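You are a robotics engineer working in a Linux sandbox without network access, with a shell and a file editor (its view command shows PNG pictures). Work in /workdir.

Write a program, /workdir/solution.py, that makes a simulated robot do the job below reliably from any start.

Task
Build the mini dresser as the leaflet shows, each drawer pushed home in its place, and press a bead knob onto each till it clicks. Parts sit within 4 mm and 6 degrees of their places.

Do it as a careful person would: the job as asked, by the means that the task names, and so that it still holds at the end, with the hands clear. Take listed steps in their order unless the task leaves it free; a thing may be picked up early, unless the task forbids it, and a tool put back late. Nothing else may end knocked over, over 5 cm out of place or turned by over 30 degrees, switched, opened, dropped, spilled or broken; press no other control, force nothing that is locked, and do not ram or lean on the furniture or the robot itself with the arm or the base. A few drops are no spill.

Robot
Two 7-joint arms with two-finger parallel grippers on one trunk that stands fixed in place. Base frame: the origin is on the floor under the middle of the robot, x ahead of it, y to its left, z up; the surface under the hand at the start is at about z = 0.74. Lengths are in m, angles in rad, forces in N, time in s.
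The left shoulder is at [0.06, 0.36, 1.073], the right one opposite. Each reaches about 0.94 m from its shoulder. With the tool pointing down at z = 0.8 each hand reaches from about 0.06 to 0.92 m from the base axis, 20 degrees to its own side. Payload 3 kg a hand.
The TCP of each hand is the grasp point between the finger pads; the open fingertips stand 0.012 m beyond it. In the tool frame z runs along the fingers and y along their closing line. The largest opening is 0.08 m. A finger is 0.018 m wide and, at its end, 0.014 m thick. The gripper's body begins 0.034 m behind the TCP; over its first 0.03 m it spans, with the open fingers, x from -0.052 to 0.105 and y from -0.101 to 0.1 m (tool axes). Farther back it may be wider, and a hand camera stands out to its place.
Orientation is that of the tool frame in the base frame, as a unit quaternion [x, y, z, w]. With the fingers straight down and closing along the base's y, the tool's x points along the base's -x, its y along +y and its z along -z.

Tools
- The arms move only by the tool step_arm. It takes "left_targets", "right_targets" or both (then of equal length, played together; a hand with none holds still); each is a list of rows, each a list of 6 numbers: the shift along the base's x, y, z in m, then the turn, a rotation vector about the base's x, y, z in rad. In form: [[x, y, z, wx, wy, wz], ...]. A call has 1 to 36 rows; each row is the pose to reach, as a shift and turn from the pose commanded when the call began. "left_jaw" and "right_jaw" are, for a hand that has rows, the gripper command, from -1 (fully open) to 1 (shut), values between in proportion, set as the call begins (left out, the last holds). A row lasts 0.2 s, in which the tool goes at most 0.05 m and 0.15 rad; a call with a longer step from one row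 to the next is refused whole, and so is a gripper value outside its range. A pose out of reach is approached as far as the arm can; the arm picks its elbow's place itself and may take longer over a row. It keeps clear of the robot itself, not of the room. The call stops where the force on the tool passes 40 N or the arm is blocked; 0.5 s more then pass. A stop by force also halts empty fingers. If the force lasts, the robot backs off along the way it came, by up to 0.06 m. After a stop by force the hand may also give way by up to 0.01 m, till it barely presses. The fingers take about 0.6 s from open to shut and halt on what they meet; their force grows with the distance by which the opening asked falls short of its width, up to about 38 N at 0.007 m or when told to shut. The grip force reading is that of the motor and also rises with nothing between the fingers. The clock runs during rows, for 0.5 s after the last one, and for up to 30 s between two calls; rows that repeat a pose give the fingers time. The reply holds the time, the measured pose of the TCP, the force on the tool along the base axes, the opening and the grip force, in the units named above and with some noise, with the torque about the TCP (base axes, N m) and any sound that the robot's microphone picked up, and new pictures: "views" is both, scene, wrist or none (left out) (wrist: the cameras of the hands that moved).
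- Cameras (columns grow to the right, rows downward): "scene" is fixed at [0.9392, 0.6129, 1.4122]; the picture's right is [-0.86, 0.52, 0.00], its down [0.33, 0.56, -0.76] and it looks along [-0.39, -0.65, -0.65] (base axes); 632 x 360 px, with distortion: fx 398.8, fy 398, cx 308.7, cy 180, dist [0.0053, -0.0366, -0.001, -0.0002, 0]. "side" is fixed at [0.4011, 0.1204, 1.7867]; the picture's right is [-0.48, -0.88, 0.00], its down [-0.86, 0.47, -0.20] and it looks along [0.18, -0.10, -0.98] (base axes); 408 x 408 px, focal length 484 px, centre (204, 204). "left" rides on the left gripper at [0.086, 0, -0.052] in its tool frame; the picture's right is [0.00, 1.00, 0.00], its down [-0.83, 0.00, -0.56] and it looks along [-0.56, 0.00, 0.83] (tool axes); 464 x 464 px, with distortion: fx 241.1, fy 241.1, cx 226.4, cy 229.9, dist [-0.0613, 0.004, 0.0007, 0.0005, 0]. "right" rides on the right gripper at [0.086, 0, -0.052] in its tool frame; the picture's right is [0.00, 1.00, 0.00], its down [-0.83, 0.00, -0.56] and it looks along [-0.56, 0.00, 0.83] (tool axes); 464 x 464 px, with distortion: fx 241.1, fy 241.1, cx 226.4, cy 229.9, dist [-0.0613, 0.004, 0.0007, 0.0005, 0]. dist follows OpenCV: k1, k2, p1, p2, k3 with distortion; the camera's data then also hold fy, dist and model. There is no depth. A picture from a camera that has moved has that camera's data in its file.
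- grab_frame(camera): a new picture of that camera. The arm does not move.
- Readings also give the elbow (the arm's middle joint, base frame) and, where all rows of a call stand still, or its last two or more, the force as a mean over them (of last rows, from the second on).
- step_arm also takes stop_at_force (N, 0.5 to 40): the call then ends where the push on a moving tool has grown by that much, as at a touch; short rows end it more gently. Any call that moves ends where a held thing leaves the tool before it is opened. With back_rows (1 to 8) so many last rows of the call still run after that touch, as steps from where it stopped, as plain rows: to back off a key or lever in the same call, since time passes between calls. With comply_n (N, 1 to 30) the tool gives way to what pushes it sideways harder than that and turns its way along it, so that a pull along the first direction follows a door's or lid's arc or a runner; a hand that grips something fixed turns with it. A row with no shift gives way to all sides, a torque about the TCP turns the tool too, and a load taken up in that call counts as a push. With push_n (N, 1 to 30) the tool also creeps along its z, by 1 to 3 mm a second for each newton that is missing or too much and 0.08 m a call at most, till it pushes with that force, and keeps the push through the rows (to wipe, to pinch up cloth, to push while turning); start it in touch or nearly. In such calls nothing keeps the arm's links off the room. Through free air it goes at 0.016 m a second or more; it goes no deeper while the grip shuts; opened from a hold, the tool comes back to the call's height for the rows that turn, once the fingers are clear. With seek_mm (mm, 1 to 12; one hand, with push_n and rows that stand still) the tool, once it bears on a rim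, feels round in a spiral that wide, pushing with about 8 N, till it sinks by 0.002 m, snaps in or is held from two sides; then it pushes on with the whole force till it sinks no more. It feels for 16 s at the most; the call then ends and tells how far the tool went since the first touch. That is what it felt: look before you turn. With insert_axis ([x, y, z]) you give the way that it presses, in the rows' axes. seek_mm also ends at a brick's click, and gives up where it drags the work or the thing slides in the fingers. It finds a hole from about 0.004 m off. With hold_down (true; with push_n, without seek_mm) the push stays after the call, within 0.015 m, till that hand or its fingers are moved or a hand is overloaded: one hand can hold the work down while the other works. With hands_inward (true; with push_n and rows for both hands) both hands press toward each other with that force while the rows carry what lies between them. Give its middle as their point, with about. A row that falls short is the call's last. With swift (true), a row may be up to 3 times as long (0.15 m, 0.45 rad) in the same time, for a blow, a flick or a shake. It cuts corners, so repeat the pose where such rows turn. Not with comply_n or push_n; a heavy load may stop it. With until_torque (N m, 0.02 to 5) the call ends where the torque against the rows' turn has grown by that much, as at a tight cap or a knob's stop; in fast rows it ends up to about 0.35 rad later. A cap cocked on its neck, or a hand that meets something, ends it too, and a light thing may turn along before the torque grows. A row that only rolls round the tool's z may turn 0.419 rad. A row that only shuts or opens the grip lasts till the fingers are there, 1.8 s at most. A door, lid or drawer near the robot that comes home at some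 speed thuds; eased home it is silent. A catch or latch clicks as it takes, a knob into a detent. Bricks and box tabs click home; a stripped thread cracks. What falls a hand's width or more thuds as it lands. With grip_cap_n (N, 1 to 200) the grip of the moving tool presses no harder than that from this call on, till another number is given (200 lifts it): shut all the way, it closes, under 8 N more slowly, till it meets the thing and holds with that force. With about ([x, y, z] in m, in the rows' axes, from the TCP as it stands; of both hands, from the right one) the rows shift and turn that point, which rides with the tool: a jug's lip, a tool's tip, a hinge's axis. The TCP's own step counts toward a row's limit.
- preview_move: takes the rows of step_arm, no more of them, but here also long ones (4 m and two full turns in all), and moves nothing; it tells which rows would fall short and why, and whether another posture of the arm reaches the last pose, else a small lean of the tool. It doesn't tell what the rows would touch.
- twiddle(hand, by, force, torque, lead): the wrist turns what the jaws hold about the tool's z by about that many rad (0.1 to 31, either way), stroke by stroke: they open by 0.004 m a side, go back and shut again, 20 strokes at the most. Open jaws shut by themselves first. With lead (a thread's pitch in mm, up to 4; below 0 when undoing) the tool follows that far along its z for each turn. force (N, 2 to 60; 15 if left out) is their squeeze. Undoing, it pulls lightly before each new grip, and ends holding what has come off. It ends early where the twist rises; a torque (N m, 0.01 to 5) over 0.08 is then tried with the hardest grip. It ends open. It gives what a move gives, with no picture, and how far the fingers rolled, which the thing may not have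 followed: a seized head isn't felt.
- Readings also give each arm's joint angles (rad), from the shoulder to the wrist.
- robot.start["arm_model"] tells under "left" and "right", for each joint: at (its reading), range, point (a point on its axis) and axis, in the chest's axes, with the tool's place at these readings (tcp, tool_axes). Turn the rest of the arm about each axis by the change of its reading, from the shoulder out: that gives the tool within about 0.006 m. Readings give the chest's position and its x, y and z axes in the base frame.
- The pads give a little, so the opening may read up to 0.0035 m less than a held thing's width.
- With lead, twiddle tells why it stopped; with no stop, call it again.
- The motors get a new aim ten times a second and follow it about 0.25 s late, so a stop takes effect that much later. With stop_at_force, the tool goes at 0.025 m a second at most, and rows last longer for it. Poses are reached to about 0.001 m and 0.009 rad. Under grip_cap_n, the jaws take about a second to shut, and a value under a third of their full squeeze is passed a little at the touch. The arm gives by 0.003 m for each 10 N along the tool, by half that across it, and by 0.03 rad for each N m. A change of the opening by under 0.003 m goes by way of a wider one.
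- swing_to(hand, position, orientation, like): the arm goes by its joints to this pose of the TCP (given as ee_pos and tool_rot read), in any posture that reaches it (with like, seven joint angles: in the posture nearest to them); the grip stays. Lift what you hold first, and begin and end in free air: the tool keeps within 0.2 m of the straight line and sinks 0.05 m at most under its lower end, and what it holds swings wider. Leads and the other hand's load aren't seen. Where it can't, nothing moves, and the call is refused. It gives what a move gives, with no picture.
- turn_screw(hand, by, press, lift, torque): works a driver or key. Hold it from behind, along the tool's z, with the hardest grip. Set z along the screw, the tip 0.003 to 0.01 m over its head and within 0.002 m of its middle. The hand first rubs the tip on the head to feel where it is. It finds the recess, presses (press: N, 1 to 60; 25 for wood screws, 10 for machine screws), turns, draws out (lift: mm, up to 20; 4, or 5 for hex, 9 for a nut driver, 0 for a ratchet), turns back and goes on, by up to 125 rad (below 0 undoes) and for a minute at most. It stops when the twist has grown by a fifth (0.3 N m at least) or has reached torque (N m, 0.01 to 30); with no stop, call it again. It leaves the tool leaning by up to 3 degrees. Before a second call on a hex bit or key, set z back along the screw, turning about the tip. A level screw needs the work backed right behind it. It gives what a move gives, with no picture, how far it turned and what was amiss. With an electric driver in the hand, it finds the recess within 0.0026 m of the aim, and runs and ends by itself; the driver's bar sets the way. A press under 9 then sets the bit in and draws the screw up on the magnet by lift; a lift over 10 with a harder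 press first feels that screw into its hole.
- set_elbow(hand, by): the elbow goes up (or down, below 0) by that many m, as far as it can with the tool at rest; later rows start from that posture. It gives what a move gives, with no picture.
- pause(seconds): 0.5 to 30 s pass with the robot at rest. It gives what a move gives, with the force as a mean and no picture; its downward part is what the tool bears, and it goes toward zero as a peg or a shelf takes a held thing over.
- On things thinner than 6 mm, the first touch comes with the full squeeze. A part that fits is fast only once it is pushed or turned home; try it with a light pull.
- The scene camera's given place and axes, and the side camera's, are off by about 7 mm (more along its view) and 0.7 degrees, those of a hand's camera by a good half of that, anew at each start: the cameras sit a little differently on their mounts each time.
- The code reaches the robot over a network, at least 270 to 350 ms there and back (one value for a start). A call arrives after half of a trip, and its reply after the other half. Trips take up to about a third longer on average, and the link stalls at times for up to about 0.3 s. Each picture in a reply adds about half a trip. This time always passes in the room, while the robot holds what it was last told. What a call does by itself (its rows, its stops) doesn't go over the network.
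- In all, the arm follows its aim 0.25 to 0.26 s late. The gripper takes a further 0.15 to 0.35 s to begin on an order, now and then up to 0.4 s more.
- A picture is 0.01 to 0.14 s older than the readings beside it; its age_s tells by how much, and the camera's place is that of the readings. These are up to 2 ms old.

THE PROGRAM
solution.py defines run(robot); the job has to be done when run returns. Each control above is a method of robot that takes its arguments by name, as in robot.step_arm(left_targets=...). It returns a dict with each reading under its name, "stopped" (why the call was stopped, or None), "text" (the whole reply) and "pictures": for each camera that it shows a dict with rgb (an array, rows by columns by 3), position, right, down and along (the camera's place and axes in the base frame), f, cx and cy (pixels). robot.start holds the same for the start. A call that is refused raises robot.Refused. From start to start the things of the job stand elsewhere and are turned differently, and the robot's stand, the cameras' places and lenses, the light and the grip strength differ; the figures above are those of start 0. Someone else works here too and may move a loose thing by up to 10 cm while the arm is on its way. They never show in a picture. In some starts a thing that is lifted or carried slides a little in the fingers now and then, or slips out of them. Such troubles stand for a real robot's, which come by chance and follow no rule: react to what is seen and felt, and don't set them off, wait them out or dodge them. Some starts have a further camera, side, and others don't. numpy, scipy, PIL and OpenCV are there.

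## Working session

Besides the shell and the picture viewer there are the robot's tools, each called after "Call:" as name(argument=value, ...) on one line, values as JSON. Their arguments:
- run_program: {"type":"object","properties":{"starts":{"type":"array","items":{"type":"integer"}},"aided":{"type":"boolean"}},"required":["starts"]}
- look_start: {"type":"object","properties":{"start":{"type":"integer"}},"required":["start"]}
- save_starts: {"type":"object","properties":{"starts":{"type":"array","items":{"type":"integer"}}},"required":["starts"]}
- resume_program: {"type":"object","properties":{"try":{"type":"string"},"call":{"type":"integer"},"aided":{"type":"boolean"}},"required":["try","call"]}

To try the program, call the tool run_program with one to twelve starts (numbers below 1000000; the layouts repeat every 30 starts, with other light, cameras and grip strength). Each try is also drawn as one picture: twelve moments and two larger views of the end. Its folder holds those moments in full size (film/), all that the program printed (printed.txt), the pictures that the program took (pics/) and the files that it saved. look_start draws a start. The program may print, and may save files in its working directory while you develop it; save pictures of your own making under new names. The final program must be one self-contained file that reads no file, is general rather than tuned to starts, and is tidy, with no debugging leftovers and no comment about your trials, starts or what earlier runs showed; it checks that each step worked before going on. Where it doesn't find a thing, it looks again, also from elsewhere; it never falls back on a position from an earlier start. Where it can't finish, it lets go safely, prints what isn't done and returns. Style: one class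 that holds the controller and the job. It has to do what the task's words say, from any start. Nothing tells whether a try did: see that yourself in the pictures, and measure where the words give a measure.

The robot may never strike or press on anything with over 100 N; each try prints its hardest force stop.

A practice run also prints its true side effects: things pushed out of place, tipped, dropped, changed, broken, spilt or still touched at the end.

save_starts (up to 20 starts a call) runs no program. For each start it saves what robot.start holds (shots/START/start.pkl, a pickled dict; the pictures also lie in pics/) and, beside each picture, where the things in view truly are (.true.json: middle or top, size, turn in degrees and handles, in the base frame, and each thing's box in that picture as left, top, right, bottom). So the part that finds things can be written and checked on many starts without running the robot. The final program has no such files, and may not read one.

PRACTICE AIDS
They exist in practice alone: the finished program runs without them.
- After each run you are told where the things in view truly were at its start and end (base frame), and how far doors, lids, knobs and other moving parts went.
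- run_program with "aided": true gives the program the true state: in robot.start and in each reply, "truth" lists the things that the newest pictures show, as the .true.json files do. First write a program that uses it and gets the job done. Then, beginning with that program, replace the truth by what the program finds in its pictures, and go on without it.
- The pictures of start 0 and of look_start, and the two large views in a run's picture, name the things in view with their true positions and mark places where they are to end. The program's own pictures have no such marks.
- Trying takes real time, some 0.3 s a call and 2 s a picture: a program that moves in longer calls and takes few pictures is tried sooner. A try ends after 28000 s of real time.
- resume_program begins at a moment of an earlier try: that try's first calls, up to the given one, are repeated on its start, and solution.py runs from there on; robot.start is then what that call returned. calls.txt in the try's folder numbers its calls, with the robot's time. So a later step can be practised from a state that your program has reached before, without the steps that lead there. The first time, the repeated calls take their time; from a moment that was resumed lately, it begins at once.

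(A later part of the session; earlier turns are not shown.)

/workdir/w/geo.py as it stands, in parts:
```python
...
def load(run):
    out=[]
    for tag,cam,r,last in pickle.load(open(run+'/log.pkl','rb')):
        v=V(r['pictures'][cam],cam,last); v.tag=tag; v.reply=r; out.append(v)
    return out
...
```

```bash
cd /workdir/w; df -h /workdir /tmp | cat; du -sh ../runs; free -g; python3 - <<'E'
import pickle,numpy as np,cv2
L=pickle.load(open('../runs/011_start1/log.pkl','rb'))
a=L[0][2]['pictures']['left']['rgb']; b=cv2.imread('../runs/011_start1/pics/017_left.png')[...,::-1]
print(np.abs(a.astype(int)-b).max(), a.dtype)
import json,glob
for s in range(30):
    T=[]
    for f in glob.glob('../shots/%d/pics/*.true.json'%s):
        t=json.load(open(f)); T+= t if isinstance(t,list) else t['things']
    b=[t for t in T if 'wide' in t['name']][0]; O=np.array([b['centre'][0]+0.065,b['centre'][1]-0.19])
    tp=[t for t in T if 'dresser top' in t['name']][0]
    D=pickle.load(open('../shots/%d/start.pkl'%s,'rb'))
    print(s,O.round(3),(np.array(tp['centre'][:2])-O).round(3),tp['yaw'],tp['centre'][2],tp['tilt'],'side' in D['pictures'],np.round(D['pictures']['scene']['position'],2))
E
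```

```text
Filesystem      Size  Used Avail Use% Mounted on
/dev/vda        252G  2.0G   80G   3% /
/dev/vda        252G  2.0G   80G   3% /
429M	../runs
               total        used        free      shared  buff/cache   available
Mem:               3           0           3           0           0           3
Swap:              0           0           0
0 uint8
0 [ 0.685 -0.005] [-0.175 -0.028] -176.0 0.761 0 True [0.94 0.61 1.41]
1 [0.585 0.045] [-0.176  0.143] -91.0 0.761 0 True [0.25 0.69 1.49]
2 [0.535 0.045] [-0.197  0.08 ] 87.0 0.761 0 True [0.53 1.11 1.54]
3 [0.735 0.045] [-0.163  0.025] -27.0 0.761 0 True [ 1.06 -0.14  1.64]
4 [0.585 0.095] [-0.17 -0.02] -162.0 0.761 0 True [0.89 0.63 1.46]
5 [0.535 0.095] [-0.15   0.164] 87.0 0.761 0 True [0.14 0.72 1.49]
6 [0.635 0.095] [-0.211  0.167] 91.0 0.761 0 True [0.97 0.56 1.49]
7 [0.535 0.095] [-0.163  0.2  ] 75.0 0.761 0 True [-0.29  1.3   1.79]
8 [0.735 0.095] [-0.151  0.093] -87.0 0.761 0 True [ 1.13 -0.05  1.61]
9 [ 0.585 -0.005] [-0.151  0.057] -96.0 0.761 0 True [ 0.89 -0.45  1.52]
10 [0.585 0.095] [-0.16  -0.003] -20.0 0.761 0 True [ 0.87 -0.33  1.56]
11 [0.735 0.095] [-0.19   0.134] 78.0 0.761 0 True [ 1.15 -0.11  1.56]
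12 [0.635 0.095] [-0.172  0.115] 143.0 0.761 0 True [1.   0.03 1.64]
13 [ 0.585 -0.055] [-0.163  0.19 ] -90.0 0.761 0 True [0.9  0.7  1.78]
14 [ 0.585 -0.005] [-0.163  0.19 ] -90.0 0.761 0 True [-0.02  0.54  1.41]
15 [0.685 0.045] [-0.16 -0.01] 119.0 0.761 0 True [ 1.08 -0.18  1.57]
16 [0.585 0.095] [-0.17   0.151] -129.0 0.761 0 True [-0.06  0.69  1.34]
17 [0.685 0.045] [-0.176  0.146] 31.0 0.761 0 True [0.05 0.65 1.35]
18 [0.635 0.045] [-0.163  0.19 ] -90.0 0.761 0 True [0.23 0.75 1.39]
19 [0.535 0.045] [-0.163  0.19 ] -90.0 0.761 0 True [0.2  0.75 1.43]
20 [0.635 0.095] [-0.176  0.159] -146.0 0.761 0 True [0.63 0.66 1.59]
21 [ 0.735 -0.055] [-0.184  0.206] -103.0 0.761 0 True [1.13 0.11 1.59]
22 [0.535 0.045] [-0.124 -0.029] -94.0 0.761 0 True [0.95 0.03 1.61]
23 [0.685 0.045] [-0.193  0.206] -81.0 0.761 0 True [0.21 0.71 1.42]
24 [0.735 0.045] [-0.163  0.19 ] -90.0 0.761 0 True [ 1.15 -0.15  1.57]
25 [0.535 0.095] [-0.183  0.131] -170.0 0.761 0 True [0.72 0.54 1.61]
26 [ 0.585 -0.055] [-0.172  0.124] 12.0 0.761 0 True [0.25 0.85 1.74]
27 [0.735 0.045] [-0.196  0.097] -98.0 0.761 0 True [1.08 0.46 1.52]
28 [0.585 0.045] [-0.151  0.069] -75.0 0.761 0 True [0.23 0.67 1.5 ]
29 [0.535 0.095] [-0.186  0.107] -109.0 0.761 0 True [0.12 0.7  1.5 ]
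```

```bash
mkdir -p /workdir/w/src; cd /workdir/w; cat > rec.py <<'E'


# ---- development recorder (not part of the final program) ----
import pickle as _pickle, time as _time


class _Rec:
    def __init__(s, robot):
        s._r = robot; s.Refused = robot.Refused; s.start = robot.start
        s.log = [('start', {}, s._slim(robot.start), _time.time(), _time.process_time())]

    def _slim(s, r):
        r = dict(r)
        r['pictures'] = {k: {a: b for a, b in p.items() if a != 'rgb'} for k, p in (r.get('pictures') or {}).items()}
        return r

    def __getattr__(s, name):
        def call(**kw):
            try:
                r = getattr(s._r, name)(**kw)
            except s.Refused as e:
                s.log.append((name, kw, {'refused': str(e)}, _time.time(), _time.process_time())); raise
            s.log.append((name, kw, s._slim(r), _time.time(), _time.process_time()))
            return r
        return call

    def mark(s, *a):
        s.log.append(('mark', {}, a, _time.time(), _time.process_time()))

    def save(s):
        _pickle.dump(s.log, open('log.pkl', 'wb'))
E
cat > data1.py <<'E'
import numpy as np
from scipy.spatial.transform import Rotation
DOWN = np.diag([-1.0, 1.0, -1.0])
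def frame(pos=(0, 0, 0), rot=np.eye(3)):
    T = np.eye(4); T[:3, :3], T[:3, 3] = rot, pos; return T
def tool(pos, yaw=0.0, tilt=0.0, roll=0.0):
    return frame(pos, Rotation.from_euler('XYZ', [roll, -tilt, yaw], degrees=True).as_matrix() @ DOWN)
def angles(T):
    roll, tilt, yaw = Rotation.from_matrix(T[:3, :3] @ DOWN).as_euler('XYZ', degrees=True)
    return np.array([(yaw + 250) % 360 - 250, -tilt, roll])
def gap(A, B):
    return np.r_[B[:3, 3] - A[:3, 3], Rotation.from_matrix(B[:3, :3] @ A[:3, :3].T).as_rotvec()]
def aim(target, dist, yaw=0, tilt=0, roll=0):
    R = tool((0,0,0), yaw, tilt, roll)[:3,:3]
    return frame(np.array(target) - dist * R @ [-.5624, 0, .8269] - R @ [.0863, 0, -.0518], R)
class B:
    def __init__(s, r):
        s.r = r; s.last = r.start; s.cmd = {h: s.at(h) for h in ('left', 'right')}
    def at(s, h): return frame(s.last[h + '_ee_pos'], Rotation.from_quat(s.last[h + '_tool_rot']).as_matrix())
    def move(s, h, *poses, step=0.045, hold=0, **kw):
        path = []; A = s.cmd[h]
        for Bp in poses:
            a, b = np.r_[A[:3, 3], angles(A)], np.r_[Bp[:3, 3], angles(Bp)]
            n = int(np.ceil(1.5 * max(np.linalg.norm((b - a)[:3]) / step, np.abs(b - a)[3:].sum() / 8, 0.1)))
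            t = np.arange(1, n + 1) / n
            path += [tool(v[:3], *v[3:]) for v in a + (t * t * (3 - 2 * t))[:, None] * (b - a)]
            A = Bp
        path += [A] * hold
        while path:
            rows = []
            for P in path[:36]:
                g = gap(s.cmd[h], P)
                if np.linalg.norm(g[3:]) > 2.8: break
                rows.append(g.tolist())
            s.last = s.r.step_arm(**{h + '_targets': rows}, **kw)
            s.cmd[h] = path[len(rows) - 1]; path = path[len(rows):]
            s.r.mark('cmd', h, s.cmd[h])
            extra = [l for l in s.last['text'].split('\n') if not l.startswith(('left', 'right', 'chest', 'time_s'))]
            if extra: print(h, extra); s.cmd[h] = s.at(h)
    def look(s, h, P, tag):
        s.move(h, P); s.r.mark('tag', tag); s.r.grab_frame(camera=h)
def run(robot):
    r = _Rec(robot)
    try: go(r)
    finally: r.save()
def go(r):
    x = B(r); T = r.start['truth']
    b = [t for t in T if 'wide' in t['name']][0]; O = np.array([b['centre'][0] + 0.065, b['centre'][1] - 0.19, 0]); P = O + [0, 0, 0.766]
    top = np.array([t for t in T if 'dresser top' in t['name']][0]['centre'])
    r.mark('O', O)
    x.look('left', tool((0.42, 0.33, 1.08), -15), 'survey')
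    x.look('right', tool((0.42, -0.22, 1.08), 15), 'survey')
    for yaw, tilt, d in ((0, -20, 0.27), (75, 0, 0.24), (0, 0, 0.22), (-70, 0, 0.24)):
        x.look('right', aim(P, d, yaw, tilt), 'cal')
    x.look('right', aim(O + [-0.055, -0.24, 0.76], 0.27, 0, -20), 'drawers')
    x.look('right', aim(O + [-0.117, -0.245, 0.77], 0.19, 0, -10), 'drawer')
    x.look('right', aim(O + [-0.033, -0.335, 0.757], 0.15, 0, -10), 'bead')
    x.look('right', aim(O + [-0.033, -0.335, 0.757], 0.15, -180, -5), 'bead')
    x.move('right', tool((0.45, -0.36, 1.05)))
    for yaw, tilt, d in ((0, -20, 0.29), (60, 0, 0.26), (0, 0, 0.22), (-90, 0, 0.26)):
        x.look('left', aim(P, d, yaw, tilt), 'cal')
    x.look('left', tool(O + [-0.065, 0.215, 0.92], -90), 'wide')
    x.look('left', aim(O + [0, 0.2, 0.8], 0.25, -30, -15), 'panels')
    x.look('left', tool(O + [0.005, 0.143, 0.92], 0, 5), 'upright')
    x.look('left', aim(O + [-0.11, 0.335, 0.76], 0.22, 0, -10), 'shelf')
    x.look('left', aim(top, 0.25, 0, -15), 'top')
    x.move('left', tool(O + [-0.12, 0.0, 0.98], -180, 0))
    x.look('left', tool(O + [-0.12, 0.0, 0.93], -180, 40), 'f40')
    print(np.round(x.last['left_joint angles'], 2))
    for i in range(6): x.move('left', x.cmd['left'])
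    for i in range(4): x.last = r.pause(seconds=0.5)
    r.mark('tag', 'rest'); r.grab_frame(camera='left'); r.grab_frame(camera='left')
    x.move('left', x.cmd['left'], views='wrist')
E
cat data1.py rec.py > ../solution.py
```

```text
(no output)
```

Call:
run_program(starts=[32,33,35,37,40,43,46,49,51,52,56,57], aided=true)

```text
start 32: the program ran to its end; ended at 103 s after 58 calls; force stops 0; side effects: none; picture: runs/012_start32/film.png
truly, at the start (base frame, m): side panel middle [0.56, 0.282, 0.805], turned 0.0 degrees; middle panel middle [0.56, 0.235, 0.805], turned 0.0 degrees; side panel middle [0.56, 0.188, 0.805], turned -180.0 degrees; wide panel middle [0.47, 0.235, 0.805], turned -90.0 degrees; card shelf middle [0.55, 0.38, 0.759], turned -90.0 degrees; card shelf middle [0.425, 0.38, 0.759], turned -90.0 degrees; dresser top middle [0.338, 0.125, 0.761], turned 87.0 degrees; card drawer middle [0.418, -0.2, 0.769], turned -90.0 degrees; card drawer middle [0.543, -0.11, 0.769], turned -90.0 degrees; card drawer middle [0.418, -0.11, 0.769], turned -90.0 degrees; card drawer middle [0.543, -0.2, 0.769], turned -90.0 degrees; bead knob middle [0.561, -0.29, 0.756], turned -90.0 degrees; bead knob middle [0.501, -0.29, 0.756], turned -90.0 degrees; bead knob middle [0.441, -0.29, 0.756], turned -90.0 degrees; bead knob middle [0.381, -0.29, 0.756], turned -90.0 degrees; grooved plinth middle [0.535, 0.045, 0.757], turned -90.0 degrees
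truly, at the end (base frame, m): side panel middle [0.56, 0.282, 0.805], turned 0.0 degrees; middle panel middle [0.56, 0.235, 0.805], turned 0.0 degrees; side panel middle [0.56, 0.188, 0.805], turned -180.0 degrees; wide panel middle [0.47, 0.235, 0.805], turned -90.0 degrees; card shelf middle [0.55, 0.38, 0.759], turned -90.0 degrees; card shelf middle [0.425, 0.38, 0.759], turned -90.0 degrees; dresser top middle [0.338, 0.125, 0.761], turned 87.0 degrees; card drawer middle [0.418, -0.2, 0.769], turned -90.0 degrees; card drawer middle [0.543, -0.11, 0.769], turned -90.0 degrees; card drawer middle [0.418, -0.11, 0.769], turned -90.0 degrees; card drawer middle [0.543, -0.2, 0.769], turned -90.0 degrees; bead knob middle [0.561, -0.29, 0.756], turned -90.0 degrees; bead knob middle [0.501, -0.29, 0.756], turned -90.0 degrees; bead knob middle [0.441, -0.29, 0.756], turned -90.0 degrees; bead knob middle [0.381, -0.29, 0.756], turned -90.0 degrees; mini dresser board middle [0.465, 0.045, 0.75], turned -90.0 degrees
[ 0.27 -0.04  0.48  2.6  -1.5   0.44 -1.02]

start 33: the program ran to its end; ended at 110 s after 58 calls; force stops 0; side effects: none; picture: runs/012_start33/film.png
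truly, at the start (base frame, m): side panel middle [0.76, 0.282, 0.805], turned 0.0 degrees; middle panel middle [0.76, 0.235, 0.805], turned 0.0 degrees; side panel middle [0.76, 0.188, 0.805], turned -180.0 degrees; wide panel middle [0.67, 0.235, 0.805], turned -90.0 degrees; card shelf middle [0.75, 0.38, 0.759], turned -90.0 degrees; card shelf middle [0.625, 0.38, 0.759], turned -90.0 degrees; dresser top middle [0.572, 0.071, 0.761], turned -27.0 degrees; card drawer middle [0.618, -0.2, 0.769], turned -90.0 degrees; card drawer middle [0.743, -0.11, 0.769], turned -90.0 degrees; card drawer middle [0.618, -0.11, 0.769], turned -90.0 degrees; card drawer middle [0.743, -0.2, 0.769], turned -90.0 degrees; bead knob middle [0.762, -0.29, 0.756], turned -90.0 degrees; bead knob middle [0.702, -0.29, 0.756], turned -90.0 degrees; bead knob middle [0.642, -0.29, 0.756], turned -90.0 degrees; bead knob middle [0.582, -0.29, 0.756], turned -90.0 degrees; mini dresser board middle [0.665, 0.045, 0.75], turned -90.0 degrees
truly, at the end (base frame, m): side panel middle [0.76, 0.282, 0.805], turned 0.0 degrees; middle panel middle [0.76, 0.235, 0.805], turned 0.0 degrees; side panel middle [0.76, 0.188, 0.805], turned -180.0 degrees; wide panel middle [0.67, 0.235, 0.805], turned -90.0 degrees; card shelf middle [0.75, 0.38, 0.759], turned -90.0 degrees; card shelf middle [0.625, 0.38, 0.759], turned -90.0 degrees; dresser top middle [0.572, 0.071, 0.761], turned -27.0 degrees; card drawer middle [0.618, -0.2, 0.769], turned -90.0 degrees; card drawer middle [0.743, -0.11, 0.769], turned -90.0 degrees; card drawer middle [0.618, -0.11, 0.769], turned -90.0 degrees; card drawer middle [0.743, -0.2, 0.769], turned -90.0 degrees; bead knob middle [0.762, -0.29, 0.756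], turned -90.0 degrees; bead knob middle [0.702, -0.29, 0.756], turned -90.0 degrees; bead knob middle [0.642, -0.29, 0.756], turned -90.0 degrees; bead knob middle [0.582, -0.29, 0.756], turned -90.0 degrees; mini dresser board middle [0.665, 0.045, 0.75], turned -90.0 degrees
[ 0.25  0.33  0.25  2.13 -1.47  0.36 -1.35]

start 35: the program ran to its end; ended at 108 s after 58 calls; force stops 0; side effects: none; picture: runs/012_start35/film.png
truly, at the start (base frame, m): side panel middle [0.56, 0.332, 0.805], turned 0.0 degrees; middle panel middle [0.56, 0.285, 0.805], turned 0.0 degrees; side panel middle [0.56, 0.238, 0.805], turned -180.0 degrees; wide panel middle [0.47, 0.285, 0.805], turned -90.0 degrees; card shelf middle [0.55, 0.43, 0.759], turned -90.0 degrees; card shelf middle [0.425, 0.43, 0.759], turned -90.0 degrees; dresser top middle [0.385, 0.259, 0.761], turned 87.0 degrees; card drawer middle [0.418, -0.15, 0.769], turned -90.0 degrees; card drawer middle [0.543, -0.06, 0.769], turned -90.0 degrees; card drawer middle [0.418, -0.06, 0.769], turned -90.0 degrees; card drawer middle [0.543, -0.15, 0.769], turned -90.0 degrees; bead knob middle [0.562, -0.24, 0.756], turned -90.0 degrees; bead knob middle [0.502, -0.24, 0.756], turned -90.0 degrees; bead knob middle [0.442, -0.24, 0.756], turned -90.0 degrees; bead knob middle [0.382, -0.24, 0.756], turned -90.0 degrees; grooved plinth middle [0.535, 0.095, 0.757], turned -90.0 degrees
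truly, at the end (base frame, m): side panel middle [0.56, 0.332, 0.805], turned 0.0 degrees; middle panel middle [0.56, 0.285, 0.805], turned 0.0 degrees; side panel middle [0.56, 0.238, 0.805], turned -180.0 degrees; wide panel middle [0.47, 0.285, 0.805], turned -90.0 degrees; card shelf middle [0.55, 0.43, 0.759], turned -90.0 degrees; card shelf middle [0.425, 0.43, 0.759], turned -90.0 degrees; dresser top middle [0.385, 0.259, 0.761], turned 87.0 degrees; card drawer middle [0.418, -0.15, 0.769], turned -90.0 degrees; card drawer middle [0.543, -0.06, 0.769], turned -90.0 degrees; card drawer middle [0.418, -0.06, 0.769], turned -90.0 degrees; card drawer middle [0.543, -0.15, 0.769], turned -90.0 degrees; bead knob middle [0.562, -0.24, 0.756], turned -90.0 degrees; bead knob middle [0.502, -0.24, 0.756], turned -90.0 degrees; bead knob middle [0.442, -0.24, 0.756], turned -90.0 degrees; bead knob middle [0.382, -0.24, 0.756], turned -90.0 degrees; mini dresser board middle [0.465, 0.095, 0.75], turned -90.0 degrees
[-0.02 -0.15  0.65  2.69 -1.58  0.31 -0.99]

start 37: the program ran to its end; ended at 108 s after 58 calls; force stops 0; side effects: none; picture: runs/012_start37/film.png
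truly, at the start (base frame, m): side panel middle [0.56, 0.332, 0.805], turned 0.0 degrees; middle panel middle [0.56, 0.285, 0.805], turned 0.0 degrees; side panel middle [0.56, 0.238, 0.805], turned -180.0 degrees; wide panel middle [0.47, 0.285, 0.805], turned -90.0 degrees; card shelf middle [0.55, 0.43, 0.759], turned -90.0 degrees; card shelf middle [0.425, 0.43, 0.759], turned -90.0 degrees; dresser top middle [0.372, 0.295, 0.761], turned 75.0 degrees; card drawer middle [0.418, -0.15, 0.769], turned -90.0 degrees; card drawer middle [0.543, -0.06, 0.769], turned -90.0 degrees; card drawer middle [0.418, -0.06, 0.769], turned -90.0 degrees; card drawer middle [0.543, -0.15, 0.769], turned -90.0 degrees; bead knob middle [0.562, -0.24, 0.756], turned -90.0 degrees; bead knob middle [0.502, -0.24, 0.756], turned -90.0 degrees; bead knob middle [0.442, -0.24, 0.756], turned -90.0 degrees; bead knob middle [0.382, -0.24, 0.756], turned -90.0 degrees; grooved plinth middle [0.535, 0.095, 0.757], turned -90.0 degrees
truly, at the end (base frame, m): side panel middle [0.56, 0.332, 0.805], turned 0.0 degrees; middle panel middle [0.56, 0.285, 0.805], turned 0.0 degrees; side panel middle [0.56, 0.238, 0.805], turned -180.0 degrees; wide panel middle [0.47, 0.285, 0.805], turned -90.0 degrees; card shelf middle [0.55, 0.43, 0.759], turned -90.0 degrees; card shelf middle [0.425, 0.43, 0.759], turned -90.0 degrees; dresser top middle [0.372, 0.295, 0.761], turned 75.0 degrees; card drawer middle [0.418, -0.15, 0.769], turned -90.0 degrees; card drawer middle [0.543, -0.06, 0.769], turned -90.0 degrees; card drawer middle [0.418, -0.06, 0.769], turned -90.0 degrees; card drawer middle [0.543, -0.15, 0.769], turned -90.0 degrees; bead knob middle [0.562, -0.24, 0.756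], turned -90.0 degrees; bead knob middle [0.502, -0.24, 0.756], turned -90.0 degrees; bead knob middle [0.442, -0.24, 0.756], turned -90.0 degrees; bead knob middle [0.382, -0.24, 0.756], turned -90.0 degrees; mini dresser board middle [0.465, 0.095, 0.75], turned -90.0 degrees
[ 0.15 -0.14  0.48  2.69 -1.6   0.33 -1.  ]

start 40: the program ran to its end; ended at 107 s after 58 calls; force stops 0; side effects: none; picture: runs/012_start40/film.png
truly, at the start (base frame, m): side panel middle [0.61, 0.332, 0.805], turned 0.0 degrees; middle panel middle [0.61, 0.285, 0.805], turned 0.0 degrees; side panel middle [0.61, 0.238, 0.805], turned -180.0 degrees; wide panel middle [0.52, 0.285, 0.805], turned -90.0 degrees; card shelf middle [0.6, 0.43, 0.759], turned -90.0 degrees; card shelf middle [0.475, 0.43, 0.759], turned -90.0 degrees; dresser top middle [0.425, 0.092, 0.761], turned -20.0 degrees; card drawer middle [0.468, -0.15, 0.769], turned -90.0 degrees; card drawer middle [0.593, -0.06, 0.769], turned -90.0 degrees; card drawer middle [0.468, -0.06, 0.769], turned -90.0 degrees; card drawer middle [0.593, -0.15, 0.769], turned -90.0 degrees; bead knob middle [0.611, -0.24, 0.756], turned -90.0 degrees; bead knob middle [0.551, -0.24, 0.756], turned -90.0 degrees; bead knob middle [0.491, -0.24, 0.756], turned -90.0 degrees; bead knob middle [0.431, -0.24, 0.756], turned -90.0 degrees; grooved plinth middle [0.585, 0.095, 0.757], turned -90.0 degrees
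truly, at the end (base frame, m): side panel middle [0.61, 0.332, 0.805], turned 0.0 degrees; middle panel middle [0.61, 0.285, 0.805], turned 0.0 degrees; side panel middle [0.61, 0.238, 0.805], turned -180.0 degrees; wide panel middle [0.52, 0.285, 0.805], turned -90.0 degrees; card shelf middle [0.6, 0.43, 0.759], turned -90.0 degrees; card shelf middle [0.475, 0.43, 0.759], turned -90.0 degrees; dresser top middle [0.425, 0.092, 0.761], turned -20.0 degrees; card drawer middle [0.468, -0.15, 0.769], turned -90.0 degrees; card drawer middle [0.593, -0.06, 0.769], turned -90.0 degrees; card drawer middle [0.468, -0.06, 0.769], turned -90.0 degrees; card drawer middle [0.593, -0.15, 0.769], turned -90.0 degrees; bead knob middle [0.611, -0.24, 0.756], turned -90.0 degrees; bead knob middle [0.551, -0.24, 0.756], turned -90.0 degrees; bead knob middle [0.491, -0.24, 0.756], turned -90.0 degrees; bead knob middle [0.431, -0.24, 0.756], turned -90.0 degrees; mini dresser board middle [0.515, 0.095, 0.75], turned -90.0 degrees
[ 0.03 -0.02  0.52  2.57 -1.64  0.34 -1.04]

start 43: the program ran to its end; ended at 108 s after 58 calls; force stops 0; side effects: none; picture: runs/012_start43/film.png
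truly, at the start (base frame, m): side panel middle [0.61, 0.182, 0.805], turned 0.0 degrees; middle panel middle [0.61, 0.135, 0.805], turned 0.0 degrees; side panel middle [0.61, 0.088, 0.805], turned -180.0 degrees; wide panel middle [0.52, 0.135, 0.805], turned -90.0 degrees; card shelf middle [0.6, 0.28, 0.759], turned -90.0 degrees; card shelf middle [0.475, 0.28, 0.759], turned -90.0 degrees; dresser top middle [0.422, 0.135, 0.761], turned -90.0 degrees; card drawer middle [0.468, -0.3, 0.769], turned -90.0 degrees; card drawer middle [0.593, -0.21, 0.769], turned -90.0 degrees; card drawer middle [0.468, -0.21, 0.769], turned -90.0 degrees; card drawer middle [0.593, -0.3, 0.769], turned -90.0 degrees; bead knob middle [0.611, -0.39, 0.756], turned -90.0 degrees; bead knob middle [0.551, -0.39, 0.756], turned -90.0 degrees; bead knob middle [0.491, -0.39, 0.756], turned -90.0 degrees; bead knob middle [0.431, -0.39, 0.756], turned -90.0 degrees; grooved plinth middle [0.585, -0.055, 0.757], turned -90.0 degrees
truly, at the end (base frame, m): side panel middle [0.61, 0.182, 0.805], turned 0.0 degrees; middle panel middle [0.61, 0.135, 0.805], turned 0.0 degrees; side panel middle [0.61, 0.088, 0.805], turned -180.0 degrees; wide panel middle [0.52, 0.135, 0.805], turned -90.0 degrees; card shelf middle [0.6, 0.28, 0.759], turned -90.0 degrees; card shelf middle [0.475, 0.28, 0.759], turned -90.0 degrees; dresser top middle [0.422, 0.135, 0.761], turned -90.0 degrees; card drawer middle [0.468, -0.3, 0.769], turned -90.0 degrees; card drawer middle [0.593, -0.21, 0.769], turned -90.0 degrees; card drawer middle [0.468, -0.21, 0.769], turned -90.0 degrees; card drawer middle [0.593, -0.3, 0.769], turned -90.0 degrees; bead knob middle [0.611, -0.39, 0.756],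 turned -90.0 degrees; bead knob middle [0.551, -0.39, 0.756], turned -90.0 degrees; bead knob middle [0.491, -0.39, 0.756], turned -90.0 degrees; bead knob middle [0.431, -0.39, 0.756], turned -90.0 degrees; mini dresser board middle [0.515, -0.055, 0.75], turned -90.0 degrees
[ 0.54  0.22  0.31  2.26 -1.37  0.57 -1.14]

start 46: the program ran to its end; ended at 110 s after 58 calls; force stops 0; side effects: none; picture: runs/012_start46/film.png
truly, at the start (base frame, m): side panel middle [0.61, 0.332, 0.805], turned 0.0 degrees; middle panel middle [0.61, 0.285, 0.805], turned 0.0 degrees; side panel middle [0.61, 0.238, 0.805], turned -180.0 degrees; wide panel middle [0.52, 0.285, 0.805], turned -90.0 degrees; card shelf middle [0.6, 0.43, 0.759], turned -90.0 degrees; card shelf middle [0.475, 0.43, 0.759], turned -90.0 degrees; dresser top middle [0.415, 0.246, 0.761], turned -129.0 degrees; card drawer middle [0.468, -0.15, 0.769], turned -90.0 degrees; card drawer middle [0.593, -0.06, 0.769], turned -90.0 degrees; card drawer middle [0.468, -0.06, 0.769], turned -90.0 degrees; card drawer middle [0.593, -0.15, 0.769], turned -90.0 degrees; bead knob middle [0.611, -0.24, 0.756], turned -90.0 degrees; bead knob middle [0.551, -0.24, 0.756], turned -90.0 degrees; bead knob middle [0.491, -0.24, 0.756], turned -90.0 degrees; bead knob middle [0.431, -0.24, 0.756], turned -90.0 degrees; grooved plinth middle [0.585, 0.095, 0.757], turned -90.0 degrees
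truly, at the end (base frame, m): side panel middle [0.61, 0.332, 0.805], turned 0.0 degrees; middle panel middle [0.61, 0.285, 0.805], turned 0.0 degrees; side panel middle [0.61, 0.238, 0.805], turned -180.0 degrees; wide panel middle [0.52, 0.285, 0.805], turned -90.0 degrees; card shelf middle [0.6, 0.43, 0.759], turned -90.0 degrees; card shelf middle [0.475, 0.43, 0.759], turned -90.0 degrees; dresser top middle [0.415, 0.246, 0.761], turned -129.0 degrees; card drawer middle [0.468, -0.15, 0.769], turned -90.0 degrees; card drawer middle [0.593, -0.06, 0.769], turned -90.0 degrees; card drawer middle [0.468, -0.06, 0.769], turned -90.0 degrees; card drawer middle [0.593, -0.15, 0.769], turned -90.0 degrees; bead knob middle [0.611, -0.24, 0.756], turned -90.0 degrees; bead knob middle [0.551, -0.24, 0.756], turned -90.0 degrees; bead knob middle [0.491, -0.24, 0.756], turned -90.0 degrees; bead knob middle [0.431, -0.24, 0.756], turned -90.0 degrees; mini dresser board middle [0.515, 0.095, 0.75], turned -90.0 degrees
[ 0.19 -0.02  0.36  2.57 -1.65  0.34 -1.04]

start 49: the program ran to its end; ended at 109 s after 58 calls; force stops 0; side effects: none; picture: runs/012_start49/film.png
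truly, at the start (base frame, m): side panel middle [0.56, 0.282, 0.805], turned 0.0 degrees; middle panel middle [0.56, 0.235, 0.805], turned 0.0 degrees; side panel middle [0.56, 0.188, 0.805], turned -180.0 degrees; wide panel middle [0.47, 0.235, 0.805], turned -90.0 degrees; card shelf middle [0.55, 0.38, 0.759], turned -90.0 degrees; card shelf middle [0.425, 0.38, 0.759], turned -90.0 degrees; dresser top middle [0.372, 0.235, 0.761], turned -90.0 degrees; card drawer middle [0.418, -0.2, 0.769], turned -90.0 degrees; card drawer middle [0.543, -0.11, 0.769], turned -90.0 degrees; card drawer middle [0.418, -0.11, 0.769], turned -90.0 degrees; card drawer middle [0.543, -0.2, 0.769], turned -90.0 degrees; bead knob middle [0.562, -0.29, 0.756], turned -90.0 degrees; bead knob middle [0.502, -0.29, 0.756], turned -90.0 degrees; bead knob middle [0.442, -0.29, 0.756], turned -90.0 degrees; bead knob middle [0.382, -0.29, 0.756], turned -90.0 degrees; mini dresser leaflet middle [0.751, 0.033, 0.873], turned -91.0 degrees
truly, at the end (base frame, m): side panel middle [0.56, 0.282, 0.805], turned 0.0 degrees; middle panel middle [0.56, 0.235, 0.805], turned 0.0 degrees; side panel middle [0.56, 0.188, 0.805], turned -180.0 degrees; wide panel middle [0.47, 0.235, 0.805], turned -90.0 degrees; card shelf middle [0.55, 0.38, 0.759], turned -90.0 degrees; card shelf middle [0.425, 0.38, 0.759], turned -90.0 degrees; dresser top middle [0.372, 0.235, 0.761], turned -90.0 degrees; card drawer middle [0.418, -0.2, 0.769], turned -90.0 degrees; card drawer middle [0.543, -0.11, 0.769], turned -90.0 degrees; card drawer middle [0.418, -0.11, 0.769], turned -90.0 degrees; card drawer middle [0.543, -0.2, 0.769], turned -90.0 degrees; bead knob middle [0.562, -0.29, 0.756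], turned -90.0 degrees; bead knob middle [0.502, -0.29, 0.756], turned -90.0 degrees; bead knob middle [0.442, -0.29, 0.756], turned -90.0 degrees; bead knob middle [0.382, -0.29, 0.756], turned -90.0 degrees; mini dresser board middle [0.465, 0.045, 0.75], turned -90.0 degrees
[ 0.35 -0.04  0.4   2.6  -1.49  0.44 -1.03]

start 51: the program ran to its end; ended at 109 s after 58 calls; force stops 0; side effects: none; picture: runs/012_start51/film.png
truly, at the start (base frame, m): side panel middle [0.76, 0.182, 0.805], turned 0.0 degrees; middle panel middle [0.76, 0.135, 0.805], turned 0.0 degrees; side panel middle [0.76, 0.088, 0.805], turned -180.0 degrees; wide panel middle [0.67, 0.135, 0.805], turned -90.0 degrees; card shelf middle [0.75, 0.28, 0.759], turned -90.0 degrees; card shelf middle [0.625, 0.28, 0.759], turned -90.0 degrees; dresser top middle [0.551, 0.151, 0.761], turned -103.0 degrees; card drawer middle [0.618, -0.3, 0.769], turned -90.0 degrees; card drawer middle [0.743, -0.21, 0.769], turned -90.0 degrees; card drawer middle [0.618, -0.21, 0.769], turned -90.0 degrees; card drawer middle [0.743, -0.3, 0.769], turned -90.0 degrees; bead knob middle [0.761, -0.39, 0.756], turned -90.0 degrees; bead knob middle [0.701, -0.39, 0.756], turned -90.0 degrees; bead knob middle [0.641, -0.39, 0.756], turned -90.0 degrees; bead knob middle [0.581, -0.39, 0.756], turned -90.0 degrees; mini dresser board middle [0.665, -0.055, 0.75], turned -90.0 degrees
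truly, at the end (base frame, m): side panel middle [0.76, 0.182, 0.805], turned 0.0 degrees; middle panel middle [0.76, 0.135, 0.805], turned 0.0 degrees; side panel middle [0.76, 0.088, 0.805], turned -180.0 degrees; wide panel middle [0.67, 0.135, 0.805], turned -90.0 degrees; card shelf middle [0.75, 0.28, 0.759], turned -90.0 degrees; card shelf middle [0.625, 0.28, 0.759], turned -90.0 degrees; dresser top middle [0.551, 0.151, 0.761], turned -103.0 degrees; card drawer middle [0.618, -0.3, 0.769], turned -90.0 degrees; card drawer middle [0.743, -0.21, 0.769], turned -90.0 degrees; card drawer middle [0.618, -0.21, 0.769], turned -90.0 degrees; card drawer middle [0.743, -0.3, 0.769], turned -90.0 degrees; bead knob middle [0.761, -0.39, 0.756], turned -90.0 degrees; bead knob middle [0.701, -0.39, 0.756], turned -90.0 degrees; bead knob middle [0.641, -0.39, 0.756], turned -90.0 degrees; bead knob middle [0.581, -0.39, 0.756], turned -90.0 degrees; mini dresser board middle [0.665, -0.055, 0.75], turned -90.0 degrees
[ 0.45  0.34  0.18  2.09 -1.26  0.44 -1.45]

start 52: the program ran to its end; ended at 108 s after 58 calls; force stops 0; side effects: none; picture: runs/012_start52/film.png
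truly, at the start (base frame, m): side panel middle [0.56, 0.282, 0.805], turned 0.0 degrees; middle panel middle [0.56, 0.235, 0.805], turned 0.0 degrees; side panel middle [0.56, 0.188, 0.805], turned -180.0 degrees; wide panel middle [0.47, 0.235, 0.805], turned -90.0 degrees; card shelf middle [0.55, 0.38, 0.759], turned -90.0 degrees; card shelf middle [0.425, 0.38, 0.759], turned -90.0 degrees; dresser top middle [0.411, 0.016, 0.761], turned -94.0 degrees; card drawer middle [0.418, -0.2, 0.769], turned -90.0 degrees; card drawer middle [0.543, -0.11, 0.769], turned -90.0 degrees; card drawer middle [0.418, -0.11, 0.769], turned -90.0 degrees; card drawer middle [0.543, -0.2, 0.769], turned -90.0 degrees; bead knob middle [0.561, -0.29, 0.756], turned -90.0 degrees; bead knob middle [0.501, -0.29, 0.756], turned -90.0 degrees; bead knob middle [0.441, -0.29, 0.756], turned -90.0 degrees; bead knob middle [0.381, -0.29, 0.756], turned -90.0 degrees; mini dresser leaflet middle [0.753, 0.054, 0.873], turned -84.0 degrees
truly, at the end (base frame, m): side panel middle [0.56, 0.282, 0.805], turned 0.0 degrees; middle panel middle [0.56, 0.235, 0.805], turned 0.0 degrees; side panel middle [0.56, 0.188, 0.805], turned -180.0 degrees; wide panel middle [0.47, 0.235, 0.805], turned -90.0 degrees; card shelf middle [0.55, 0.38, 0.759], turned -90.0 degrees; card shelf middle [0.425, 0.38, 0.759], turned -90.0 degrees; dresser top middle [0.411, 0.016, 0.761], turned -94.0 degrees; card drawer middle [0.418, -0.2, 0.769], turned -90.0 degrees; card drawer middle [0.543, -0.11, 0.769], turned -90.0 degrees; card drawer middle [0.418, -0.11, 0.769], turned -90.0 degrees; card drawer middle [0.543, -0.2, 0.769], turned -90.0 degrees; bead knob middle [0.561, -0.29, 0.756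], turned -90.0 degrees; bead knob middle [0.501, -0.29, 0.756], turned -90.0 degrees; bead knob middle [0.441, -0.29, 0.756], turned -90.0 degrees; bead knob middle [0.381, -0.29, 0.756], turned -90.0 degrees; mini dresser board middle [0.465, 0.045, 0.75], turned -90.0 degrees
[-0.22 -0.07  0.96  2.6  -1.46  0.4  -1.04]

start 56: the program ran to its end; ended at 107 s after 58 calls; force stops 0; side effects: none; picture: runs/012_start56/film.png
truly, at the start (base frame, m): side panel middle [0.61, 0.182, 0.805], turned 0.0 degrees; middle panel middle [0.61, 0.135, 0.805], turned 0.0 degrees; side panel middle [0.61, 0.088, 0.805], turned -180.0 degrees; wide panel middle [0.52, 0.135, 0.805], turned -90.0 degrees; card shelf middle [0.6, 0.28, 0.759], turned -90.0 degrees; card shelf middle [0.475, 0.28, 0.759], turned -90.0 degrees; dresser top middle [0.413, 0.069, 0.761], turned 12.0 degrees; card drawer middle [0.468, -0.3, 0.769], turned -90.0 degrees; card drawer middle [0.593, -0.21, 0.769], turned -90.0 degrees; card drawer middle [0.468, -0.21, 0.769], turned -90.0 degrees; card drawer middle [0.593, -0.3, 0.769], turned -90.0 degrees; bead knob middle [0.612, -0.39, 0.756], turned -90.0 degrees; bead knob middle [0.552, -0.39, 0.756], turned -90.0 degrees; bead knob middle [0.492, -0.39, 0.756], turned -90.0 degrees; bead knob middle [0.432, -0.39, 0.756], turned -90.0 degrees; mini dresser leaflet middle [0.815, -0.023, 0.873], turned -86.0 degrees
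truly, at the end (base frame, m): side panel middle [0.61, 0.182, 0.805], turned 0.0 degrees; middle panel middle [0.61, 0.135, 0.805], turned 0.0 degrees; side panel middle [0.61, 0.088, 0.805], turned -180.0 degrees; wide panel middle [0.52, 0.135, 0.805], turned -90.0 degrees; card shelf middle [0.6, 0.28, 0.759], turned -90.0 degrees; card shelf middle [0.475, 0.28, 0.759], turned -90.0 degrees; dresser top middle [0.413, 0.069, 0.761], turned 12.0 degrees; card drawer middle [0.468, -0.3, 0.769], turned -90.0 degrees; card drawer middle [0.593, -0.21, 0.769], turned -90.0 degrees; card drawer middle [0.468, -0.21, 0.769], turned -90.0 degrees; card drawer middle [0.593, -0.3, 0.769], turned -90.0 degrees; bead knob middle [0.612, -0.39, 0.756], turned -90.0 degrees; bead knob middle [0.552, -0.39, 0.756], turned -90.0 degrees; bead knob middle [0.492, -0.39, 0.756], turned -90.0 degrees; bead knob middle [0.432, -0.39, 0.756], turned -90.0 degrees; mini dresser board middle [0.515, -0.055, 0.75], turned -90.0 degrees
[ 0.4   0.24  0.45  2.26 -1.39  0.6  -1.14]

start 57: the program ran to its end; ended at 106 s after 58 calls; force stops 0; side effects: none; picture: runs/012_start57/film.png
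truly, at the start (base frame, m): side panel middle [0.76, 0.282, 0.805], turned 0.0 degrees; middle panel middle [0.76, 0.235, 0.805], turned 0.0 degrees; side panel middle [0.76, 0.188, 0.805], turned -180.0 degrees; wide panel middle [0.67, 0.235, 0.805], turned -90.0 degrees; card shelf middle [0.75, 0.38, 0.759], turned -90.0 degrees; card shelf middle [0.625, 0.38, 0.759], turned -90.0 degrees; dresser top middle [0.539, 0.142, 0.761], turned -98.0 degrees; card drawer middle [0.618, -0.2, 0.769], turned -90.0 degrees; card drawer middle [0.743, -0.11, 0.769], turned -90.0 degrees; card drawer middle [0.618, -0.11, 0.769], turned -90.0 degrees; card drawer middle [0.743, -0.2, 0.769], turned -90.0 degrees; bead knob middle [0.762, -0.29, 0.756], turned -90.0 degrees; bead knob middle [0.702, -0.29, 0.756], turned -90.0 degrees; bead knob middle [0.642, -0.29, 0.756], turned -90.0 degrees; bead knob middle [0.582, -0.29, 0.756], turned -90.0 degrees; mini dresser board middle [0.665, 0.045, 0.75], turned -90.0 degrees
truly, at the end (base frame, m): side panel middle [0.76, 0.282, 0.805], turned 0.0 degrees; middle panel middle [0.76, 0.235, 0.805], turned 0.0 degrees; side panel middle [0.76, 0.188, 0.805], turned -180.0 degrees; wide panel middle [0.67, 0.235, 0.805], turned -90.0 degrees; card shelf middle [0.75, 0.38, 0.759], turned -90.0 degrees; card shelf middle [0.625, 0.38, 0.759], turned -90.0 degrees; dresser top middle [0.539, 0.142, 0.761], turned -98.0 degrees; card drawer middle [0.618, -0.2, 0.769], turned -90.0 degrees; card drawer middle [0.743, -0.11, 0.769], turned -90.0 degrees; card drawer middle [0.618, -0.11, 0.769], turned -90.0 degrees; card drawer middle [0.743, -0.2, 0.769], turned -90.0 degrees; bead knob middle [0.762, -0.29, 0.756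], turned -90.0 degrees; bead knob middle [0.702, -0.29, 0.756], turned -90.0 degrees; bead knob middle [0.642, -0.29, 0.756], turned -90.0 degrees; bead knob middle [0.582, -0.29, 0.756], turned -90.0 degrees; mini dresser board middle [0.665, 0.045, 0.75], turned -90.0 degrees
[ 0.33  0.32  0.16  2.14 -1.43  0.34 -1.37]
```

```bash
cd /workdir/w; cat > lg.py <<'E'
import pickle,glob,os,numpy as np,cv2
from scipy.spatial.transform import Rotation as Rot
np.set_printoptions(suppress=True,precision=2,linewidth=170)
def load(run,rgb=True):
    run=run if os.path.isdir(run) else '/workdir/runs/'+run
    L=pickle.load(open(run+'/log.pkl','rb'))
    if rgb:
        files={c:sorted(glob.glob(run+'/pics/*_%s.png'%c),key=lambda f:int(os.path.basename(f).split('_')[0])) for c in('left','right','scene','side')}
        for e in L:
            if e[0]!='mark':
                for c,p in (e[2].get('pictures') or {}).items():
                    p['file']=files[c].pop(0); p['rgb']=cv2.imread(p['file'])[...,::-1].copy()
    return L
E
python3 - <<'E'
from lg import *
import sys; sys.path.insert(0,'.')
from data1 import *
for run in('012_start32','012_start51'):
    L=load(run,False); print('real',L[-1][3]-L[0][3],'cpu',L[-1][4]-L[0][4])
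    for i,e in enumerate(L):
        if e[0]=='mark' and e[2][0]=='cmd':
            h,C=e[2][1:]; r=L[i-1][2]; A=frame(r[h+'_ee_pos'],Rot.from_quat(r[h+'_tool_rot']).as_matrix()); g=gap(C,A)
            print(h[0],r['time_s'],len(L[i-1][1][h+'_targets']),'%.1f'%(L[i-1][3]-L[i-2][3]),g[:3]*1e3,np.degrees(g[3:]),end='')
            if i+2<len(L) and L[i+2][0]=='grab_frame' or r['pictures']:
                p=(r['pictures'] or L[i+2][2]['pictures'])[h]; R=np.array([p['right'],p['down'],p['along']]).T@np.array([[0,1,0],[-.8269,0,-.5624],[-.5624,0,.8269]])
                g=gap(C,frame(p['position']-R@[.0863,0,-.0518],R)); print('  cam',g[:3]*1e3,np.degrees(g[3:]),end='')
            print()
        if e[0]=='pause':
            r=e[2];A=frame(r[h+'_ee_pos'],Rot.from_quat(r[h+'_tool_rot']).as_matrix()); g=gap(C,A); print('pause',r['time_s'],g[:3]*1e3,np.degrees(g[3:]))
        if e[0]=='grab_frame' and i>len(L)-6:
            p=e[2]['pictures'][h]; R=np.array([p['right'],p['down'],p['along']]).T@np.array([[0,1,0],[-.8269,0,-.5624],[-.5624,0,.8269]])
            g=gap(C,frame(p['position']-R@[.0863,0,-.0518],R)); print('  grab %.1f'%(e[3]-L[i-1][3]),g[:3]*1e3,np.degrees(g[3:]))
E
```

```text
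real 135.58532071113586 cpu 0.565585712
l 1.3 3 1.2 [ 1.4 -0.9  1.2] [ 0.1  -0.13 -0.06]  cam [ 1.54 -0.41  1.17] [0.08 0.07 0.1 ]
r 3.4 4 1.5 [ 0.3 -0.5  1.1] [0.   0.   0.17]  cam [ 0.89 -0.08  0.81] [-0.05  0.12  0.16]
r 6.8 11 2.4 [-0.25  1.5  -1.14] [-0.21  0.04  0.15]  cam [ 0.41  1.48 -1.45] [-0.1   0.02  0.12]
r 11.6 18 3.9 [-0.    0.02  0.54] [ 0.16 -0.02  0.21]  cam [0.54 0.2  0.22] [0.13 0.01 0.27]
r 15.9 15 3.1 [-0.37  0.2   0.08] [0.23 0.11 0.11]  cam [ 0.47  0.22 -0.3 ] [0.2  0.06 0.16]
r 19.9 14 2.8 [-0.85 -0.24  0.34] [-0.19  0.13  0.2 ]  cam [-0.42  0.58  0.15] [-0.14  0.18  0.26]
r 24.6 17 4.0 [ 0.05  0.5  -0.24] [-0.13  0.04 -0.09]  cam [ 0.61  1.02 -0.65] [-0.07  0.02 -0.07]
r 26.6 4 1.4 [-0.14  0.8  -1.18] [-0.02  0.1  -0.23]  cam [ 0.35  1.34 -0.9 ] [ 0.01  0.09 -0.13]
r 28.8 5 1.9 [ 0.45 -0.6   0.9 ] [ 0.1   0.33 -0.12]  cam [0.43 0.14 0.67] [-0.01  0.18 -0.11]
r 35.5 27 5.2 [1.5  0.3  0.35] [ 0.12 -0.13  0.01]
r 36.7 8 2.1 [2.44 0.8  0.37] [ 1.79  0.35 19.86]  cam [2.87 1.16 0.02] [ 1.88  0.53 19.82]
r 43.3 27 5.4 [ 1.31  1.   -0.36] [-0.15 -0.25 19.9 ]
r 45.7 8 2.8 [ 1.8  0.6 -0.7] [-0.23 -0.46 19.81]
l 48.7 11 2.6 [-0.64 -0.6  -0.03] [0.04 0.15 0.23]  cam [-0.53  0.18 -0.48] [-0.05  0.13  0.23]
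l 53.0 15 3.8 [-0.24 -0.5  -0.39] [0.1  0.06 0.1 ]  cam [-0.14 -0.33 -0.59] [-0.01  0.11  0.05]
l 56.6 12 3.1 [-0.37  0.3  -0.02] [-0.23  0.11  0.  ]  cam [-0.15  0.35 -0.05] [-0.17  0.09  0.07]
l 61.2 17 3.7 [ 0.1  -0.42 -0.59] [-0.24  0.08 -0.16]  cam [-0.09 -0.09 -0.32] [-0.18  0.11 -0.13]
l 63.6 6 1.9 [-0.9  0.5  1. ] [-0.32 -0.   -0.16]  cam [-0.38  0.41  0.89] [-0.2   0.12 -0.11]
l 67.9 15 3.1 [ 0.43  0.15 -0.22] [-0.08 -0.11 -0.17]  cam [ 0.26  0.67 -0.16] [-0.14 -0.14 -0.16]
l 71.1 10 2.3 [-0.1  0.2 -0.3] [-0.    0.07  0.11]  cam [-0.12  0.52 -0.41] [0.02 0.14 0.06]
l 74.1 8 2.2 [-0.54  0.2  -1.14] [ 0.13 -0.24  0.22]  cam [-0.58  0.08 -0.65] [ 0.16 -0.14  0.22]
l 77.3 10 2.4 [0.45 0.4  0.2 ] [ 0.24 -0.3   0.08]  cam [ 0.73  0.82 -0.05] [ 0.08 -0.26  0.18]
l 84.3 29 5.7 [ 0.63 -0.7   0.84] [-0.03  0.18 -0.15]
l 86.7 8 3.3 [0.4 0.4 0.1] [ 0.11  0.   -0.11]
l 89.1 8 2.2 [-0.2 -0.1  0.2] [-0.25 -0.24  0.03]  cam [0.04 0.02 0.23] [-0.23 -0.21 -0.01]
l 90.6 1 1.0 [-0.2 -0.1  0.3] [-0.22 -0.24 -0.08]
l 91.5 1 1.5 [-0.2  0.   0.3] [-0.22 -0.24 -0.08]
l 92.5 1 0.9 [-0.2 -0.1  0.3] [-0.22 -0.24 -0.08]
l 93.5 1 1.1 [-0.2  0.   0.3] [-0.22 -0.24 -0.08]
l 94.5 1 0.9 [-0.2 -0.1  0.3] [-0.22 -0.24 -0.08]
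l 95.5 1 0.7 [-0.2  0.   0.3] [-0.22 -0.24 -0.08]
pause 96.8 [-0.2 -0.1  0.3] [-0.22 -0.24 -0.08]
pause 98.1 [-0.2 -0.1  0.3] [-0.22 -0.24 -0.08]
pause 99.4 [-0.2 -0.1  0.3] [-0.22 -0.24 -0.08]
pause 100.7 [-0.2 -0.1  0.3] [-0.22 -0.24 -0.08]
  grab 1.6 [0.11 0.04 0.23] [-0.22 -0.2  -0.02]
  grab 1.6 [0.12 0.04 0.22] [-0.22 -0.2  -0.02]
l 102.5 1 2.3 [-0.2  0.   0.3] [-0.22 -0.24 -0.08]  cam [0.11 0.05 0.23] [-0.22 -0.2  -0.02]
real 140.61665797233582 cpu 0.5645302489999999
l 2.4 8 2.4 [-1.4  1.3  0.9] [-0.14 -0.21 -0.17]  cam [-1.4   1.26  0.66] [-0.13 -0.21 -0.13]
r 4.5 4 1.8 [-0.9 -0.8  0.8] [0.   0.   0.17]  cam [-1.31 -0.38 -0.11] [-0.01  0.14  0.12]
r 8.8 13 3.6 [-5.05 -4.1   2.16] [-0.09 -0.55  0.13]  cam [-5.57 -3.5   1.28] [-0.13 -0.37  0.16]
r 13.7 18 4.3 [-5.1  -3.98  2.44] [0.27 0.21 0.05]  cam [-5.59 -3.31  2.04] [0.2  0.24 0.08]
r 18.1 15 3.0 [-4.57 -3.2   1.68] [ 0.34 -0.23  0.23]  cam [-4.95 -2.69  1.73] [ 0.22 -0.24  0.27]
r 22.2 14 3.4 [-4.45 -3.34  2.24] [-0.07 -0.09  0.27]  cam [-4.93 -2.9   2.16] [-0.15 -0.01  0.35]
r 27.0 17 3.2 [-5.05 -3.4   1.56] [ 0.09 -0.3  -0.13]  cam [-5.49 -3.15  1.58] [ 0.09 -0.28  0.39]
r 29.1 4 1.8 [-4.94 -3.    3.02] [ 0.03 -0.36  0.34]  cam [-5.66 -2.92  2.76] [ 0.01 -0.26  0.35]
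r 31.5 5 2.0 [-4.55 -5.    0.4 ] [ 0.03 -0.13  0.34]  cam [-5.29 -4.5   0.4 ] [ 0.01 -0.23  0.37]
r 39.0 27 6.3 [-5.2  -4.    0.95] [-0.12  0.52  0.27]
r 41.1 8 2.5 [-3.96 -4.3   1.27] [ 1.95  0.71 20.8 ]  cam [-4.26 -3.67  1.3 ] [ 1.8   0.78 20.85]
r 47.8 27 5.7 [-4.96 -4.01  1.74] [-0.27 -0.81 20.82]
r 50.3 8 3.5 [-4.  -3.4  2.1] [-0.12 -0.81 20.98]
l 54.2 17 4.5 [-32.14  40.8    9.97] [-0.26 -2.28 -1.47]  cam [-32.23  40.7   10.17] [-0.39 -2.2  -1.48]
l 58.6 15 3.6 [-32.04  40.4   11.91] [ 1.85 -0.92 -1.33]  cam [-32.44  40.27  11.86] [ 1.8  -1.03 -1.34]
l 62.3 12 2.7 [-31.97  39.8   11.78] [ 0.   -2.29 -1.37]  cam [-31.87  40.12  11.61] [ 0.04 -2.31 -1.33]
l 67.1 17 3.4 [-31.9   40.18  11.51] [-2.03 -0.08 -1.7 ]  cam [-31.72  40.01  11.41] [-2.04 -0.1  -1.58]
l 69.7 6 2.1 [-33.9  39.7  11.9] [-2.11 -0.16 -1.62]  cam [-33.96  39.82  11.82] [-2.05 -0.09 -1.6 ]
l 74.0 15 3.1 [-31.67  39.65  11.48] [-1.39 -1.82 -1.14]  cam [-31.98  39.68  11.3 ] [-1.4  -1.74 -1.22]
l 77.4 10 2.3 [-32.5  39.7  11.5] [ 0.3  -2.11 -1.59]  cam [-32.71  39.81  11.6 ] [ 0.27 -2.06 -1.56]
l 80.3 8 2.3 [-29.84  40.5   12.16] [-0.37 -2.2  -1.58]  cam [-30.41  41.09  11.78] [-0.31 -2.09 -1.53]
l 82.9 6 2.0 [-32.55  39.7   11.7 ] [-0.28 -2.37 -1.23]  cam [-32.57  39.65  11.7 ] [-0.37 -2.38 -1.27]
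l 90.0 29 5.5 [-31.04  39.47  11.64] [-0.96  1.87 -1.65]
l 92.5 8 2.9 [-31.6  38.8  11.1] [-0.    2.29 -1.49]
l 94.9 8 2.1 [-31.9  39.7  10.7] [ 0.86  1.93 -1.03]  cam [-31.95  39.85  11.4 ] [ 0.88  1.91 -1.  ]
l 96.5 1 1.3 [-31.9  39.8  11.2] [ 0.86  1.93 -1.03]
l 97.5 1 0.8 [-31.9  39.8  11.2] [ 0.86  1.93 -1.03]
l 98.6 1 0.9 [-31.9  39.8  11.2] [ 0.86  1.93 -1.03]
l 99.6 1 0.8 [-31.9  39.8  11.2] [ 0.86  1.93 -1.03]
l 100.6 1 0.8 [-31.9  39.8  11.2] [ 0.86  1.93 -1.03]
l 101.7 1 1.5 [-31.9  39.8  11.2] [ 0.86  1.93 -1.03]
pause 103.0 [-31.9  39.8  11.2] [ 0.86  1.93 -1.03]
pause 104.3 [-31.9  39.8  11.2] [ 0.86  1.93 -1.03]
pause 105.7 [-31.9  39.8  11.2] [ 0.86  1.93 -1.03]
pause 107.0 [-31.9  39.8  11.2] [ 0.86  1.93 -1.03]
  grab 2.2 [-31.88  39.84  11.52] [ 0.88  1.93 -0.99]
  grab 1.8 [-31.88  39.84  11.52] [ 0.88  1.93 -0.99]
l 109.1 1 2.4 [-31.9  39.8  11.2] [ 0.86  1.93 -1.03]  cam [-31.87  39.84  11.52] [ 0.88  1.92 -0.98]
```

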